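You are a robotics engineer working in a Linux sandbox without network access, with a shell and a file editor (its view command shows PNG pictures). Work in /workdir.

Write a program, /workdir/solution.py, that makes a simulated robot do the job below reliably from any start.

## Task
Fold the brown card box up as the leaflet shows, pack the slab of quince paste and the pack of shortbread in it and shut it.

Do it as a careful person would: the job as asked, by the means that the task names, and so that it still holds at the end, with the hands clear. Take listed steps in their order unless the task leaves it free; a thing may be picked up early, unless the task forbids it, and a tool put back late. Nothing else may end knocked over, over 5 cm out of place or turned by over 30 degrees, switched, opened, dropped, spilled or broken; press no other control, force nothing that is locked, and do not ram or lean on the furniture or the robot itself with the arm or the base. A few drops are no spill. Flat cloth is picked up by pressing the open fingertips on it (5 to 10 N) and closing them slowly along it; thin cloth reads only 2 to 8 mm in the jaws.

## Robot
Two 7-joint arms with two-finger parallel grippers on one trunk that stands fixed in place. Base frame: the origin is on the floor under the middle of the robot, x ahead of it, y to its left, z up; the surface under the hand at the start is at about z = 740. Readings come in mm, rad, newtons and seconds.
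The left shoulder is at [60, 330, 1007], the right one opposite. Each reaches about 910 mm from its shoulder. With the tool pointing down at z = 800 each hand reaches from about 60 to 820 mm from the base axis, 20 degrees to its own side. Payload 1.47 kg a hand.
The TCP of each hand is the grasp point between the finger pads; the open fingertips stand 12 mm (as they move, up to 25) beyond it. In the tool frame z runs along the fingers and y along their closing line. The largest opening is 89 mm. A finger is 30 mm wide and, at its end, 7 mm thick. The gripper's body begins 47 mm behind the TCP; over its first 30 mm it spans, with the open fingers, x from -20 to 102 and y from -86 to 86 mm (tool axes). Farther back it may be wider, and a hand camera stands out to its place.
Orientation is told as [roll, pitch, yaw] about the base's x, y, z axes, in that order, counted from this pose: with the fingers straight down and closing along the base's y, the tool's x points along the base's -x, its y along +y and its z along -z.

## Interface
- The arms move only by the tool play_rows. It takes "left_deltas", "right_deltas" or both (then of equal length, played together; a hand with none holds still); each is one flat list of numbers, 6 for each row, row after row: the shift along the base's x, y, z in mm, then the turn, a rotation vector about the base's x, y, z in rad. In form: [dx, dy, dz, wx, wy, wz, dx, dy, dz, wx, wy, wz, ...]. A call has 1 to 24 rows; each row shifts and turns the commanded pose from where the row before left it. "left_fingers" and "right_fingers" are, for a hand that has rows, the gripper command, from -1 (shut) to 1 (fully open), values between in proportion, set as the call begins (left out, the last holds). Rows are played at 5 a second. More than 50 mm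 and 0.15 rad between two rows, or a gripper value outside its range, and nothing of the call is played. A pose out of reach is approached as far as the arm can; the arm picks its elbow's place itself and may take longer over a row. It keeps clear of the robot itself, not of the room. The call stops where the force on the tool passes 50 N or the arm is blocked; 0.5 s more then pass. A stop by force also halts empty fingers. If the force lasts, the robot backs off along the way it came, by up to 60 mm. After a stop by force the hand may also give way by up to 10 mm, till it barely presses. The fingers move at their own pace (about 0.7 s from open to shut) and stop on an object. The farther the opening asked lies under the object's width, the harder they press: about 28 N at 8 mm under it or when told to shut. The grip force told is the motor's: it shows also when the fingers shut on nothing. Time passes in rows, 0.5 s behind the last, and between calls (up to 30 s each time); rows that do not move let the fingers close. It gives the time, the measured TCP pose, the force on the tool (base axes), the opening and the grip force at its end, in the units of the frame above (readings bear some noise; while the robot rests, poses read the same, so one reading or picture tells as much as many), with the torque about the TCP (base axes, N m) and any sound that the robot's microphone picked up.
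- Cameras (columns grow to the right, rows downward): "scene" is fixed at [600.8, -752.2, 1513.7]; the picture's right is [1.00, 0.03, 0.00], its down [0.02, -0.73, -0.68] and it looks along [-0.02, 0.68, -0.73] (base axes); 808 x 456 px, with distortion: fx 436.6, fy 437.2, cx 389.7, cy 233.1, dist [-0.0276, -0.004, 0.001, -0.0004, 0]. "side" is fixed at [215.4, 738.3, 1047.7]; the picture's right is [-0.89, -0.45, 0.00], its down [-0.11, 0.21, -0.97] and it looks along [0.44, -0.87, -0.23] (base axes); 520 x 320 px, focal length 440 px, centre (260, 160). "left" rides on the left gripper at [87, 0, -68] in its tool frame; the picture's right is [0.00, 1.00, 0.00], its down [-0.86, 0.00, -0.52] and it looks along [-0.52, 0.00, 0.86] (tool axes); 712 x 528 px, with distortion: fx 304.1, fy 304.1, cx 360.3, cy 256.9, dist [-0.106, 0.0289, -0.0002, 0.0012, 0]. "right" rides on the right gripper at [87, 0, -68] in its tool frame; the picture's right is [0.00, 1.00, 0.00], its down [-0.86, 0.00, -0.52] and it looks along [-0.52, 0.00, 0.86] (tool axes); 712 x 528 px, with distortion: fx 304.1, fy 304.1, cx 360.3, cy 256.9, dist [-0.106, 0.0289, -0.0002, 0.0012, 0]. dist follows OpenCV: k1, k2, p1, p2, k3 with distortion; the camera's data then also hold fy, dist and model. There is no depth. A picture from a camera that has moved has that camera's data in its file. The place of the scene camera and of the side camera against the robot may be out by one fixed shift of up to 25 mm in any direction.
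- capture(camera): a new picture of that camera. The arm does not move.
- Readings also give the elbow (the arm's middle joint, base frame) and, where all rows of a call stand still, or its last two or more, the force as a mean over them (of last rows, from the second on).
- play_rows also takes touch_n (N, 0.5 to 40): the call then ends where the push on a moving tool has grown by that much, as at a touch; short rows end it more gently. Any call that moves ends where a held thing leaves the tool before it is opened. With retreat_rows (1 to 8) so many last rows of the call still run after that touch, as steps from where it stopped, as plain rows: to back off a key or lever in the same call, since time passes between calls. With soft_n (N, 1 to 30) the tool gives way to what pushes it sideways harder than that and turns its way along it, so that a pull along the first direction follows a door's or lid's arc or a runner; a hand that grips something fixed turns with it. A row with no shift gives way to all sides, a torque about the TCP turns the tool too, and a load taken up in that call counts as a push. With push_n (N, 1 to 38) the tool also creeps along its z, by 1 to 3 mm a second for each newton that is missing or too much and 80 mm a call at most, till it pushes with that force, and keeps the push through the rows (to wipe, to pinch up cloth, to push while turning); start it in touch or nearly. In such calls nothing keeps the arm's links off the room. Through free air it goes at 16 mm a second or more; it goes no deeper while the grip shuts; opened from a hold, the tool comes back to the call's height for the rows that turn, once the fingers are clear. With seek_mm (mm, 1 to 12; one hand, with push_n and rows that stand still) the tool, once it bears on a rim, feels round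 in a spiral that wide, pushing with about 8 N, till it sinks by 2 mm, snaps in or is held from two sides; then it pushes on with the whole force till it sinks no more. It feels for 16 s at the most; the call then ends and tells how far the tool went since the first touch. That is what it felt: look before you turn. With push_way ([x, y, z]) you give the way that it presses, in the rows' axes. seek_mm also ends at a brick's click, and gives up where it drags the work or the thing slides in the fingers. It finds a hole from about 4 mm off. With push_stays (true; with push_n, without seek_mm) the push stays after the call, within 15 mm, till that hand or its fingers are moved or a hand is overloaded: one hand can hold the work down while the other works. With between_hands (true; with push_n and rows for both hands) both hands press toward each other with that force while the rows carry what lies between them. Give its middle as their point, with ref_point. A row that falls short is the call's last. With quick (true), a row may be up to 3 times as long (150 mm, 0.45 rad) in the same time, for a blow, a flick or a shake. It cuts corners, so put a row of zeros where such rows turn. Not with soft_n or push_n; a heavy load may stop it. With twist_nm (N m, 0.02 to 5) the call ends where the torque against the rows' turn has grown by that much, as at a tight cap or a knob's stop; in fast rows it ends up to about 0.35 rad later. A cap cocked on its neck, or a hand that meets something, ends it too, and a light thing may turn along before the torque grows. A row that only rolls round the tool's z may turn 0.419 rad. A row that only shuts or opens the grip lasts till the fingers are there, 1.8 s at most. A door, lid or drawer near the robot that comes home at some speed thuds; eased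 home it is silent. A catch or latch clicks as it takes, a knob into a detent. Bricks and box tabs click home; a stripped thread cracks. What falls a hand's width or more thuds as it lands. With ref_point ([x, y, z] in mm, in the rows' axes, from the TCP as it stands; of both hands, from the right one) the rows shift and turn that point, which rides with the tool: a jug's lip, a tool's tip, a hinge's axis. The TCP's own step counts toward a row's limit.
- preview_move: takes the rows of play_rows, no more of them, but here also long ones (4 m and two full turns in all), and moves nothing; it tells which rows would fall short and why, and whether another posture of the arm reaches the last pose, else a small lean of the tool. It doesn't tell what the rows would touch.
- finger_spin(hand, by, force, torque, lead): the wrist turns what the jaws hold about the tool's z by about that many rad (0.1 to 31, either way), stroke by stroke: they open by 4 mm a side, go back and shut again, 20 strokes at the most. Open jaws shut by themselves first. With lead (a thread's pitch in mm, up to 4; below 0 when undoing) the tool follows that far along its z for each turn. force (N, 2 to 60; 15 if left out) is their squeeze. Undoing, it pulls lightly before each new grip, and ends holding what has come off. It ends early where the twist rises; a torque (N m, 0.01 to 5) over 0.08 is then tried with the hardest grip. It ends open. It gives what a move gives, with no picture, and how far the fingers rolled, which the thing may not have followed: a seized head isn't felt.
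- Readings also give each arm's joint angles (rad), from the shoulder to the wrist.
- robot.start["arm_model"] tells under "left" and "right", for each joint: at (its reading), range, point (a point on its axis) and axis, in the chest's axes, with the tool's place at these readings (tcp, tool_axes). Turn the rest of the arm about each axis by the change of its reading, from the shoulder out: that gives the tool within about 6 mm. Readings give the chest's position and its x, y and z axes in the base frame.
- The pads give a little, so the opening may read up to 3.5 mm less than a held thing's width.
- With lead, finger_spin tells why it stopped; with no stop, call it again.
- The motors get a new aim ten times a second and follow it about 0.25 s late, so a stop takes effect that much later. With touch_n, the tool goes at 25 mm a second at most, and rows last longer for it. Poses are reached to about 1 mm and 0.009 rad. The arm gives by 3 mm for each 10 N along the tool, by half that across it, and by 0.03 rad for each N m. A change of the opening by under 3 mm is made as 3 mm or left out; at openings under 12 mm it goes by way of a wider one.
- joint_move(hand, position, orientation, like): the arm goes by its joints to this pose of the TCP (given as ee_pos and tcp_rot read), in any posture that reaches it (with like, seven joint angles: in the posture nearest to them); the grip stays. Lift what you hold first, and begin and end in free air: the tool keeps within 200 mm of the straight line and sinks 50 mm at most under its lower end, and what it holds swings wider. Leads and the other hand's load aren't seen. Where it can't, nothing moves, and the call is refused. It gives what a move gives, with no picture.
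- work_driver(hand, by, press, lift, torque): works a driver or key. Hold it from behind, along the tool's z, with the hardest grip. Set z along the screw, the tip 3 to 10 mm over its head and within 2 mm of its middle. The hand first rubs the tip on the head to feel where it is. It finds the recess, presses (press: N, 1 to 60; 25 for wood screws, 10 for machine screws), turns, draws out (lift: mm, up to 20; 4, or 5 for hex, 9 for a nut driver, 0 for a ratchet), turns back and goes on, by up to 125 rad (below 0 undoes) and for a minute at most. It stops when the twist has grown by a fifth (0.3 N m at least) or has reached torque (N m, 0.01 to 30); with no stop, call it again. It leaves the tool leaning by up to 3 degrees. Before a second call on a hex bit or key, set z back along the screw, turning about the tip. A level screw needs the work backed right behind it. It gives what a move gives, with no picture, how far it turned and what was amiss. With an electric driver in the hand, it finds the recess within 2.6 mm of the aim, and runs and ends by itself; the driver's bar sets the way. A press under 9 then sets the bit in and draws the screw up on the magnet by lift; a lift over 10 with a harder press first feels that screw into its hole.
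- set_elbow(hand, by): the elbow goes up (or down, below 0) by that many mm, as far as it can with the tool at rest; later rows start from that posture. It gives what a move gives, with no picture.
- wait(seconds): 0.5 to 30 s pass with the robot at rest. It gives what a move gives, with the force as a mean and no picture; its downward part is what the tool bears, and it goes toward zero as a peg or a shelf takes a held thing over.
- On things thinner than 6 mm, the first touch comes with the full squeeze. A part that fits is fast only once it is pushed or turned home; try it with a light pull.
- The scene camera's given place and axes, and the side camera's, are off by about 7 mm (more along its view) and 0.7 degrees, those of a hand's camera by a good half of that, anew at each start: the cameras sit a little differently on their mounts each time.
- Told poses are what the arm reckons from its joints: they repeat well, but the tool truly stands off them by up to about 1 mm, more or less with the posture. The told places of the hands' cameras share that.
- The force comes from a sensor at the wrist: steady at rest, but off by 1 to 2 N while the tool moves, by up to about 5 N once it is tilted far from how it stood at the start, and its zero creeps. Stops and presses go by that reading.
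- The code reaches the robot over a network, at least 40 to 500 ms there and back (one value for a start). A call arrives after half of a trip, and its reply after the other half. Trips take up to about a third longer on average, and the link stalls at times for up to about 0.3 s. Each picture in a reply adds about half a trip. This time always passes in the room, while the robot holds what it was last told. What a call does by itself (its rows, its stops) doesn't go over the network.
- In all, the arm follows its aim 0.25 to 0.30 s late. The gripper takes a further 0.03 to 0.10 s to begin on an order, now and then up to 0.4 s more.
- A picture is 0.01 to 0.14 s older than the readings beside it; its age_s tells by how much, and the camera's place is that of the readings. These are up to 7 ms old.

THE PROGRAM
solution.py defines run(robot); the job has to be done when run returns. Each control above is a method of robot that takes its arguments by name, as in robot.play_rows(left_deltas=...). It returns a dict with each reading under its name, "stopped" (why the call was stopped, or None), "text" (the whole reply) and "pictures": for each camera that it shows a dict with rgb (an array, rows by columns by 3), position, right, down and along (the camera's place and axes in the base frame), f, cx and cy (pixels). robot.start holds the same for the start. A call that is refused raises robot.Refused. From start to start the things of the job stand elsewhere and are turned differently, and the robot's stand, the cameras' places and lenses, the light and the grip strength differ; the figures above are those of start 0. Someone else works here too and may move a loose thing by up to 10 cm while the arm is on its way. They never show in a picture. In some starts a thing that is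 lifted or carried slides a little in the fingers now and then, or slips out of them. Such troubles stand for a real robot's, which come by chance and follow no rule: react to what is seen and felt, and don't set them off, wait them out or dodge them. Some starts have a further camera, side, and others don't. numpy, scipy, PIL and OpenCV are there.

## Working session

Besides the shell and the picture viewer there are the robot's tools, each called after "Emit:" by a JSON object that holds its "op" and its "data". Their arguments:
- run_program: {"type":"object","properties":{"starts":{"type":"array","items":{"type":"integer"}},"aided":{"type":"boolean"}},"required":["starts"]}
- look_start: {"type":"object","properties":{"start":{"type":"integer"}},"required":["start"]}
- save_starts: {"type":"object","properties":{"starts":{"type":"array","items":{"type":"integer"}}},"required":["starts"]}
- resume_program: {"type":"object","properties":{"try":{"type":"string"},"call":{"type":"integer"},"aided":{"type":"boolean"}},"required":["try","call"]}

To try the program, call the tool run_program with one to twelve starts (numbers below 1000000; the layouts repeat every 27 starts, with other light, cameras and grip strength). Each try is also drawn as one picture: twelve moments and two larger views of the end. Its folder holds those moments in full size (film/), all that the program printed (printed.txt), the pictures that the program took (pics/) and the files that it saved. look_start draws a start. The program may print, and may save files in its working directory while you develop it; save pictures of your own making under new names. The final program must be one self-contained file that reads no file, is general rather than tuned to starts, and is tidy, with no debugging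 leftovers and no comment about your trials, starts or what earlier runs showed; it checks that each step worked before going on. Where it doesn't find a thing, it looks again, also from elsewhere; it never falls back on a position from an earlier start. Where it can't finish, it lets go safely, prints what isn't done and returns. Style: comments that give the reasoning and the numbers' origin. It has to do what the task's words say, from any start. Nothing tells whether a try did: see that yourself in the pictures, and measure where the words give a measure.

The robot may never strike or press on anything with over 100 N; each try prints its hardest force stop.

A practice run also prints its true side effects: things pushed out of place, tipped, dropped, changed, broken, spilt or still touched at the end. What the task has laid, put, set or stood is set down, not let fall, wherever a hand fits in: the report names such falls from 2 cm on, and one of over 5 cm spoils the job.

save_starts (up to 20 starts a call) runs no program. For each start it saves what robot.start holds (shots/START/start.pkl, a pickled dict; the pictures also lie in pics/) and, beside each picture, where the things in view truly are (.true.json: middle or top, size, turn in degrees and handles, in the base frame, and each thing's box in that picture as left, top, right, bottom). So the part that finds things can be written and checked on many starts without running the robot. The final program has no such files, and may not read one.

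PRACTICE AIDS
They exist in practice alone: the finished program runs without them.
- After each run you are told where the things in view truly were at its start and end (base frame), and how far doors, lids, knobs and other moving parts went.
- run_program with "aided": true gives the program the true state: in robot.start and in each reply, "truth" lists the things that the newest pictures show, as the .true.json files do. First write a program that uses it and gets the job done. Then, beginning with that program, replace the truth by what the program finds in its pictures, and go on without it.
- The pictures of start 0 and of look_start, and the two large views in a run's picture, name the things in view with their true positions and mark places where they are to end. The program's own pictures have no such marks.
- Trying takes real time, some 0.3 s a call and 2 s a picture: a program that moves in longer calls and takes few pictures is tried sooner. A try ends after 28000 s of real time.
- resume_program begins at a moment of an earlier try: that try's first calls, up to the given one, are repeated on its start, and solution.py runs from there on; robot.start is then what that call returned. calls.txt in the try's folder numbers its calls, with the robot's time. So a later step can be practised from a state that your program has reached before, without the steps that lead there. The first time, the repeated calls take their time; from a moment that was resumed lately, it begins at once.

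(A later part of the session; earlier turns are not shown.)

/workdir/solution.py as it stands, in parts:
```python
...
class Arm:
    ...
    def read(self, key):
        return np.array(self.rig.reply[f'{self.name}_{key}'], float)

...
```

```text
truly, at the end (base frame, mm): brown card box middle [509.0, 121.0, 741.0], turned -178.0 degrees; slab of quince paste middle [511.0, 154.0, 751.0], turned 2.0 degrees; brown card box inside top [509.0, 119.0, 743.0], turned -178.0 degrees; pack of shortbread middle [513.0, 84.0, 751.0], turned 2.0 degrees; brown card box wall top middle [506.0, 204.0, 797.0], turned to 81.2 degrees (shut 90.0, open 0.0); brown card box front wall middle [506.0, 208.0, 769.0], turned to 89.6 degrees (shut 90.0, open 0.0); brown card box right front ear middle [448.0, 202.0, 769.0], turned to 89.6 degrees (shut 90.0, open 0.0); brown card box inner wall middle [506.0, 201.0, 770.0], turned to 98.0 degrees (shut 90.0, open 0.0); brown card box lid flap middle [506.0, 196.0, 770.0], turned to 86.4 degrees (shut 90.0, open 0.0); brown card box left front ear middle [563.0, 207.0, 769.0], turned to 89.6 degrees (shut 90.0, open 0.0); brown card box lid middle [510.0, 114.0, 795.0], turned to 93.4 degrees (shut 90.0, open 0.0); brown card box right side middle [423.0, 117.0, 769.0], turned to 89.5 degrees (shut 90.0, open 0.0); brown card box right lid wing middle [428.0, 113.0, 773.0], turned to 92.1 degrees (shut 90.0, open 0.0); brown card box left lid wing middle [591.0, 120.0, 773.0], turned to 91.7 degrees (shut 90.0, open 0.0); brown card box left side middle [596.0, 125.0, 769.0], turned to 89.5 degrees (shut 90.0, open 0.0); brown card box back wall middle [513.0, 33.0, 769.0], turned to 87.8 degrees (shut 90.0, open 0.0)
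truly, parts that move: brown card box right side turns from 90 (shut) to 0 (open) degrees: 0 at the start, 0 to 135.7 on the way, 89.5 at the end; brown card box right back ear turns from 90 (shut) to 0 (open) degrees: 0 at the start, -2.5 to 150.6 on the way, 89.8 at the end; brown card box right front ear turns from 90 (shut) to 0 (open) degrees: -0 at the start, -2.5 to 143.9 on the way, 89.6 at the end; brown card box right lid wing turns from 90 (shut) to 0 (open) degrees: 0 at the start, 0 to 154.2 on the way, 92.1 at the end; brown card box lid flap turns from 90 (shut) to 0 (open) degrees: 0 at the start, -0.1 to 106.9 on the way, 86.4 at the end; brown card box back wall turns from 90 (shut) to 0 (open) degrees: -0 at the start, -2.1 to 90.5 on the way, 87.8 at the end; brown card box lid turns from 90 (shut) to 0 (open) degrees: -0 at the start, -0.4 to 93.4 on the way, 93.4 at the end; brown card box left lid wing turns from 90 (shut) to 0 (open) degrees: 0 at the start, 0 to 153.8 on the way, 91.7 at the end
The box is folded, packed and shut.

start 210: the program ran to its end; ended at 1032 s after 385 calls; force stops 0; side effects: none; picture: runs/089_start210/film.png
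truly, at the start (base frame, mm): brown card box middle [631.0, -96.0, 741.0], turned 8.0 degrees; slab of quince paste middle [486.0, -430.0, 748.0], turned 0.0 degrees; brown card box inside top [631.0, -94.0, 743.0], turned 8.0 degrees; pack of shortbread middle [687.0, 302.0, 748.0], turned 91.0 degrees; brown card box left front ear middle [533.0, -223.0, 741.0], turned to -0.0 degrees (shut 90.0, open 0.0); brown card box left side middle [518.0, -111.0, 741.0], turned to -0.0 degrees (shut 90.0, open 0.0); brown card box front wall middle [646.0, -209.0, 741.0], turned to -0.0 degrees (shut 90.0, open 0.0); brown card box wall top middle [651.0, -239.0, 741.0], turned to -0.0 degrees (shut 90.0, open 0.0); brown card box left back ear middle [503.0, 0.0, 741.0], turned to 0.0 degrees (shut 90.0, open 0.0); brown card box inner wall middle [655.0, -270.0, 741.0], turned to -0.0 degrees (shut 90.0, open 0.0)
truly, at the end (base frame, mm): brown card box middle [464.0, -115.0, 741.0], turned -4.0 degrees; slab of quince paste middle [465.0, -147.0, 751.0], turned -3.0 degrees; brown card box inside top [464.0, -114.0, 743.0], turned -4.0 degrees; pack of shortbread middle [468.0, -77.0, 751.0], turned 177.0 degrees; brown card box wall top middle [458.0, -199.0, 797.0], turned to 81.1 degrees (shut 90.0, open 0.0); brown card box front wall middle [458.0, -202.0, 769.0], turned to 89.6 degrees (shut 90.0, open 0.0); brown card box left front ear middle [401.0, -194.0, 769.0], turned to 89.6 degrees (shut 90.0, open 0.0); brown card box inner wall middle [458.0, -195.0, 770.0], turned to 98.0 degrees (shut 90.0, open 0.0); brown card box lid flap middle [459.0, -191.0, 769.0], turned to 87.8 degrees (shut 90.0, open 0.0); brown card box right front ear middle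 [515.0, -203.0, 769.0], turned to 89.6 degrees (shut 90.0, open 0.0); brown card box lid middle [465.0, -109.0, 794.0], turned to 92.3 degrees (shut 90.0, open 0.0); brown card box left lid wing middle [384.0, -106.0, 773.0], turned to 92.4 degrees (shut 90.0, open 0.0); brown card box left side middle [378.0, -109.0, 769.0], turned to 89.4 degrees (shut 90.0, open 0.0); brown card box right lid wing middle [545.0, -118.0, 773.0], turned to 92.5 degrees (shut 90.0, open 0.0); brown card box right side middle [551.0, -121.0, 769.0], turned to 89.4 degrees (shut 90.0, open 0.0); brown card box back wall middle [470.0, -28.0, 769.0], turned to 89.1 degrees (shut 90.0, open 0.0)
truly, parts that move: brown card box left front ear turns from 90 (shut) to 0 (open) degrees: -0 at the start, -5.6 to 144 on the way, 89.6 at the end; brown card box left side turns from 90 (shut) to 0 (open) degrees: -0 at the start, -0 to 137.4 on the way, 89.4 at the end; brown card box front wall turns from 90 (shut) to 0 (open) degrees: -0 at the start, -0 to 91.9 on the way, 89.6 at the end; brown card box wall top turns from 90 (shut) to 0 (open) degrees: -0 at the start, -0 to 98.3 on the way, 81.1 at the end; brown card box left back ear turns from 90 (shut) to 0 (open) degrees: 0 at the start, -5.6 to 149.6 on the way, 89.6 at the end; brown card box inner wall turns from 90 (shut) to 0 (open) degrees: -0 at the start, -0.5 to 108.9 on the way, 98 at the end; brown card box lid flap turns from 90 (shut) to 0 (open) degrees: 0 at the start, 0 to 109.4 on the way, 87.8 at the end; brown card box left lid wing turns from 90 (shut) to 0 (open) degrees: 0 at the start, 0 to 154.6 on the way, 92.4 at the end
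The box is folded, packed and shut.

start 212: the program ran to its end; ended at 969 s after 403 calls; force stops 0; side effects: none; picture: runs/089_start212/film.png
truly, at the start (base frame, mm): brown card box middle [508.0, 46.0, 741.0], turned -165.0 degrees; slab of quince paste middle [621.0, -382.0, 748.0], turned 33.0 degrees; brown card box inside top [508.0, 44.0, 743.0], turned -165.0 degrees; pack of shortbread middle [504.0, 468.0, 748.0], turned -66.0 degrees; brown card box wall top middle [470.0, 186.0, 741.0], turned to -0.0 degrees (shut 90.0, open 0.0); brown card box inner wall middle [462.0, 215.0, 741.0], turned to -0.0 degrees (shut 90.0, open 0.0); brown card box front wall middle [478.0, 156.0, 741.0], turned to -0.0 degrees (shut 90.0, open 0.0); brown card box right front ear middle [368.0, 125.0, 741.0], turned to -0.0 degrees (shut 90.0, open 0.0); brown card box right back ear middle [428.0, -93.0, 741.0], turned to 0.0 degrees (shut 90.0, open 0.0); brown card box left front ear middle [588.0, 185.0, 741.0], turned to -0.0 degrees (shut 90.0, open 0.0); brown card box right side middle [398.0, 16.0, 741.0], turned to 0.0 degrees (shut 90.0, open 0.0); brown card box right lid wing middle [468.0, -200.0, 741.0], turned to 0.0 degrees (shut 90.0, open 0.0); brown card box back wall middle [538.0, -64.0, 741.0], turned to -0.0 degrees (shut 90.0, open 0.0); brown card box left side middle [618.0, 76.0, 741.0], turned to -0.0 degrees (shut 90.0, open 0.0); brown card box lid middle [567.0, -169.0, 741.0], turned to 0.0 degrees (shut 90.0, open 0.0); brown card box lid flap middle [594.0, -270.0, 741.0], turned to 0.0 degrees (shut 90.0, open 0.0)
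truly, at the end (base frame, mm): brown card box middle [459.0, 116.0, 741.0], turned -178.0 degrees; slab of quince paste middle [461.0, 146.0, 751.0], turned 0.0 degrees; brown card box inside top [459.0, 114.0, 743.0], turned -178.0 degrees; pack of shortbread middle [462.0, 76.0, 751.0], turned 1.0 degrees; brown card box wall top middle [457.0, 199.0, 797.0], turned to 81.1 degrees (shut 90.0, open 0.0); brown card box front wall middle [457.0, 202.0, 769.0], turned to 89.6 degrees (shut 90.0, open 0.0); brown card box inner wall middle [457.0, 195.0, 770.0], turned to 98.0 degrees (shut 90.0, open 0.0); brown card box right front ear middle [400.0, 197.0, 769.0], turned to 89.6 degrees (shut 90.0, open 0.0); brown card box lid flap middle [457.0, 191.0, 770.0], turned to 86.6 degrees (shut 90.0, open 0.0); brown card box left front ear middle [514.0, 201.0, 769.0], turned to 89.6 degrees (shut 90.0, open 0.0); brown card box lid middle [460.0, 108.0, 795.0], turned to 93.3 degrees (shut 90.0, open 0.0); brown card box right side middle [373.0, 113.0, 769.0], turned to 89.4 degrees (shut 90.0, open 0.0); brown card box right lid wing middle [378.0, 109.0, 773.0], turned to 90.4 degrees (shut 90.0, open 0.0); brown card box left lid wing middle [541.0, 114.0, 773.0], turned to 91.4 degrees (shut 90.0, open 0.0); brown card box left side middle [546.0, 118.0, 769.0], turned to 89.4 degrees (shut 90.0, open 0.0); brown card box back wall middle [462.0, 28.0, 769.0], turned to 87.8 degrees (shut 90.0, open 0.0)
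truly, parts that move: brown card box wall top turns from 90 (shut) to 0 (open) degrees: -0 at the start, -0 to 98 on the way, 81.1 at the end; brown card box inner wall turns from 90 (shut) to 0 (open) degrees: -0 at the start, -1.1 to 108.9 on the way, 98 at the end; brown card box front wall turns from 90 (shut) to 0 (open) degrees: -0 at the start, -0 to 91.9 on the way, 89.6 at the end; brown card box right front ear turns from 90 (shut) to 0 (open) degrees: -0 at the start, -1.2 to 144 on the way, 89.6 at the end; brown card box right back ear turns from 90 (shut) to 0 (open) degrees: 0 at the start, -1.2 to 149.7 on the way, 89.7 at the end; brown card box left front ear turns from 90 (shut) to 0 (open) degrees: -0 at the start, -4.7 to 142.8 on the way, 89.6 at the end; brown card box right side turns from 90 (shut) to 0 (open) degrees: 0 at the start, 0 to 134.9 on the way, 89.4 at the end; brown card box right lid wing turns from 90 (shut) to 0 (open) degrees: 0 at the start, 0 to 151.8 on the way, 90.4 at the end
The box is folded, packed and shut.

start 214: the program ran to its end; ended at 1050 s after 397 calls; force stops 1, the hardest at 50 N; side effects: none; picture: runs/089_start214/film.png
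truly, at the start (base frame, mm): brown card box middle [583.0, -139.0, 741.0], turned 2.0 degrees; slab of quince paste middle [609.0, -445.0, 748.0], turned -158.0 degrees; brown card box inside top [582.0, -137.0, 743.0], turned 2.0 degrees; pack of shortbread middle [808.0, 243.0, 748.0], turned -112.0 degrees; brown card box left front ear middle [472.0, -255.0, 741.0], turned to -0.0 degrees (shut 90.0, open 0.0); brown card box left side middle [468.0, -142.0, 741.0], turned to -0.0 degrees (shut 90.0, open 0.0); brown card box front wall middle [586.0, -253.0, 741.0], turned to -0.0 degrees (shut 90.0, open 0.0); brown card box wall top middle [587.0, -284.0, 741.0], turned to -0.0 degrees (shut 90.0, open 0.0); brown card box inner wall middle [588.0, -314.0, 741.0], turned to -0.0 degrees (shut 90.0, open 0.0); brown card box left back ear middle [465.0, -30.0, 741.0], turned to 0.0 degrees (shut 90.0, open 0.0); brown card box back wall middle [579.0, -25.0, 741.0], turned to -0.0 degrees (shut 90.0, open 0.0)
truly, at the end (base frame, mm): brown card box middle [512.0, -122.0, 741.0], turned -1.0 degrees; slab of quince paste middle [513.0, -147.0, 751.0], turned -180.0 degrees; brown card box inside top [512.0, -121.0, 743.0], turned -1.0 degrees; pack of shortbread middle [514.0, -82.0, 751.0], turned -180.0 degrees; brown card box wall top middle [511.0, -206.0, 797.0], turned to 81.5 degrees (shut 90.0, open 0.0); brown card box front wall middle [511.0, -209.0, 769.0], turned to 89.5 degrees (shut 90.0, open 0.0); brown card box inner wall middle [511.0, -202.0, 770.0], turned to 97.7 degrees (shut 90.0, open 0.0); brown card box left front ear middle [454.0, -205.0, 769.0], turned to 89.6 degrees (shut 90.0, open 0.0); brown card box lid flap middle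 [511.0, -199.0, 770.0], turned to 89.0 degrees (shut 90.0, open 0.0); brown card box right front ear middle [569.0, -206.0, 769.0], turned to 89.6 degrees (shut 90.0, open 0.0); brown card box lid middle [512.0, -117.0, 795.0], turned to 91.2 degrees (shut 90.0, open 0.0); brown card box left lid wing middle [431.0, -119.0, 773.0], turned to 91.8 degrees (shut 90.0, open 0.0); brown card box left side middle [425.0, -121.0, 769.0], turned to 89.4 degrees (shut 90.0, open 0.0); brown card box right lid wing middle [593.0, -121.0, 773.0], turned to 93.2 degrees (shut 90.0, open 0.0); brown card box right side middle [599.0, -123.0, 769.0], turned to 89.4 degrees (shut 90.0, open 0.0); brown card box back wall middle [513.0, -36.0, 769.0], turned to 90.0 degrees (shut 90.0, open 0.0)
truly, parts that move: brown card box left front ear turns from 90 (shut) to 0 (open) degrees: -0 at the start, -0.9 to 143.5 on the way, 89.6 at the end; brown card box left side turns from 90 (shut) to 0 (open) degrees: -0 at the start, -0 to 134.7 on the way, 89.4 at the end; brown card box front wall turns from 90 (shut) to 0 (open) degrees: -0 at the start, -0 to 91.5 on the way, 89.5 at the end; brown card box wall top turns from 90 (shut) to 0 (open) degrees: -0 at the start, -0.1 to 97.6 on the way, 81.5 at the end; brown card box inner wall turns from 90 (shut) to 0 (open) degrees: -0 at the start, -0.7 to 107.8 on the way, 97.7 at the end; brown card box left back ear turns from 90 (shut) to 0 (open) degrees: 0 at the start, -0.9 to 149.9 on the way, 89.6 at the end; brown card box back wall turns from 90 (shut) to 0 (open) degrees: -0 at the start, -1.7 to 90.4 on the way, 90 at the end; brown card box lid flap turns from 90 (shut) to 0 (open) degrees: 0 at the start, 0 to 107.1 on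 the way, 89 at the end
The box is folded, packed and shut.
```

View /workdir/runs/089_start214/film.png

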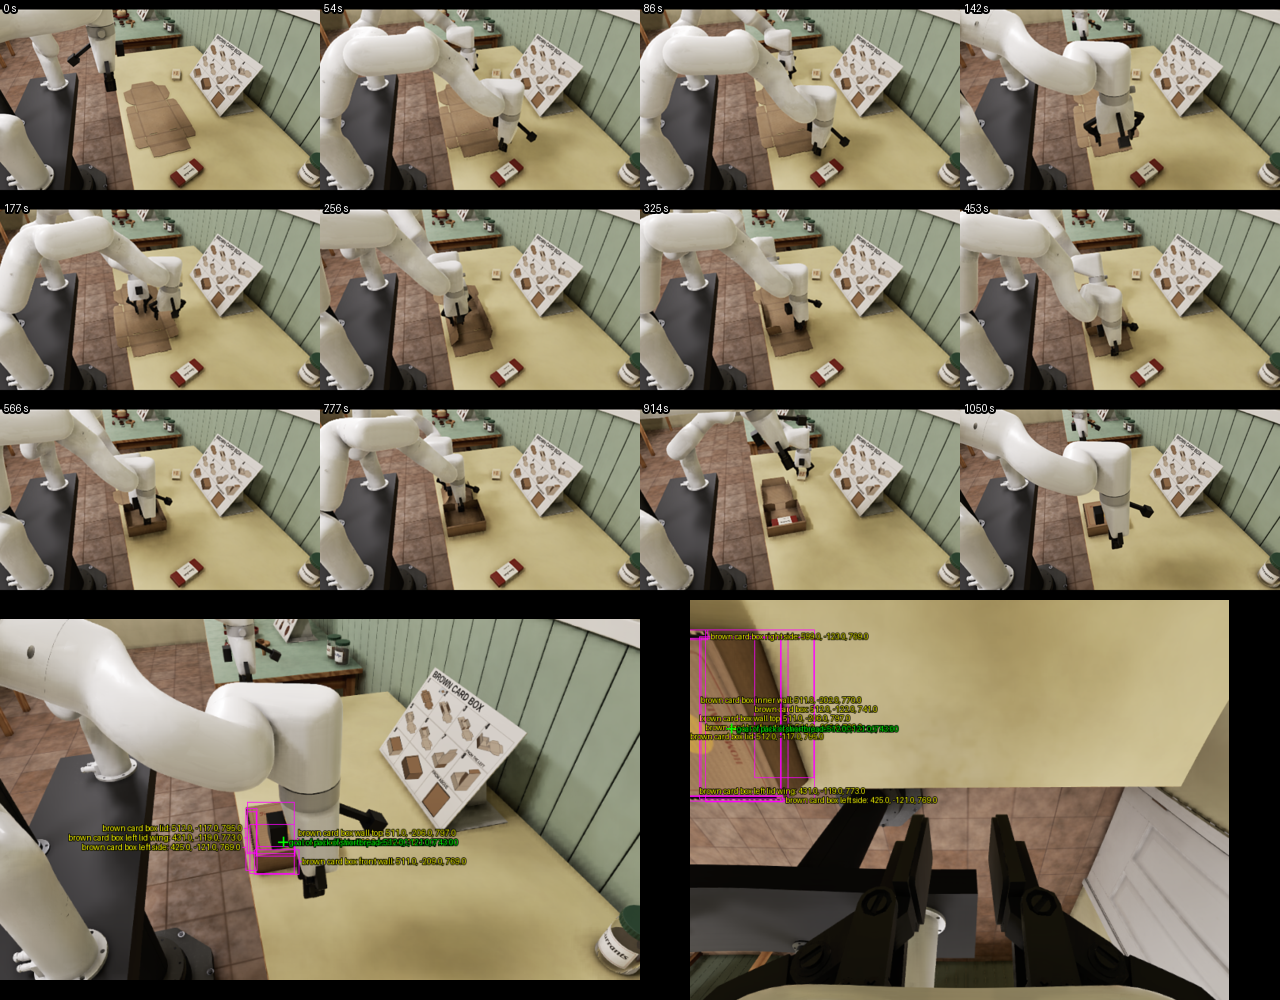

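```bash
cd /workdir && md5sum solution.py runs/089_start214/solution.py && grep -n "^import\|^from\|open(\|truth\|print(\|pickle\|json\|log(" solution.py | grep -v "np.log" ; grep -n -i "trial\|start [0-9]\|debug\|todo\|earlier run\|self.score\|self.counts" solution.py; awk 'length>120' solution.py | wc -l; python3 - <<'P'
import ast,re
src=open('solution.py').read(); t=ast.parse(src)
names=[n.name for n in ast.walk(t) if isinstance(n,(ast.FunctionDef,ast.ClassDef))]
names+=[x.id for n in t.body if isinstance(n,ast.Assign) for tg in n.targets for x in ast.walk(tg) if isinstance(x,ast.Name)]
print('unused:',[n for n in set(names) if len(re.findall(r'\b'+n+r'\b',src))<2 and n!='__init__'])
P
```

```text
aa23fbb06c1e0379b012942e74c19564  solution.py
aa23fbb06c1e0379b012942e74c19564  runs/089_start214/solution.py
10:import re
12:import cv2
13:import numpy as np
14:from scipy.spatial.transform import Rotation
1545:            print(f'Stopped, for {trouble}. Not done:', '; '.join(what for what, _ in steps[number:]))
1548:        print('The box is folded, packed and shut.')
1554:            print(f'The {arm.name} hand is not clear: {trouble}')
0
unused: ['run']
```

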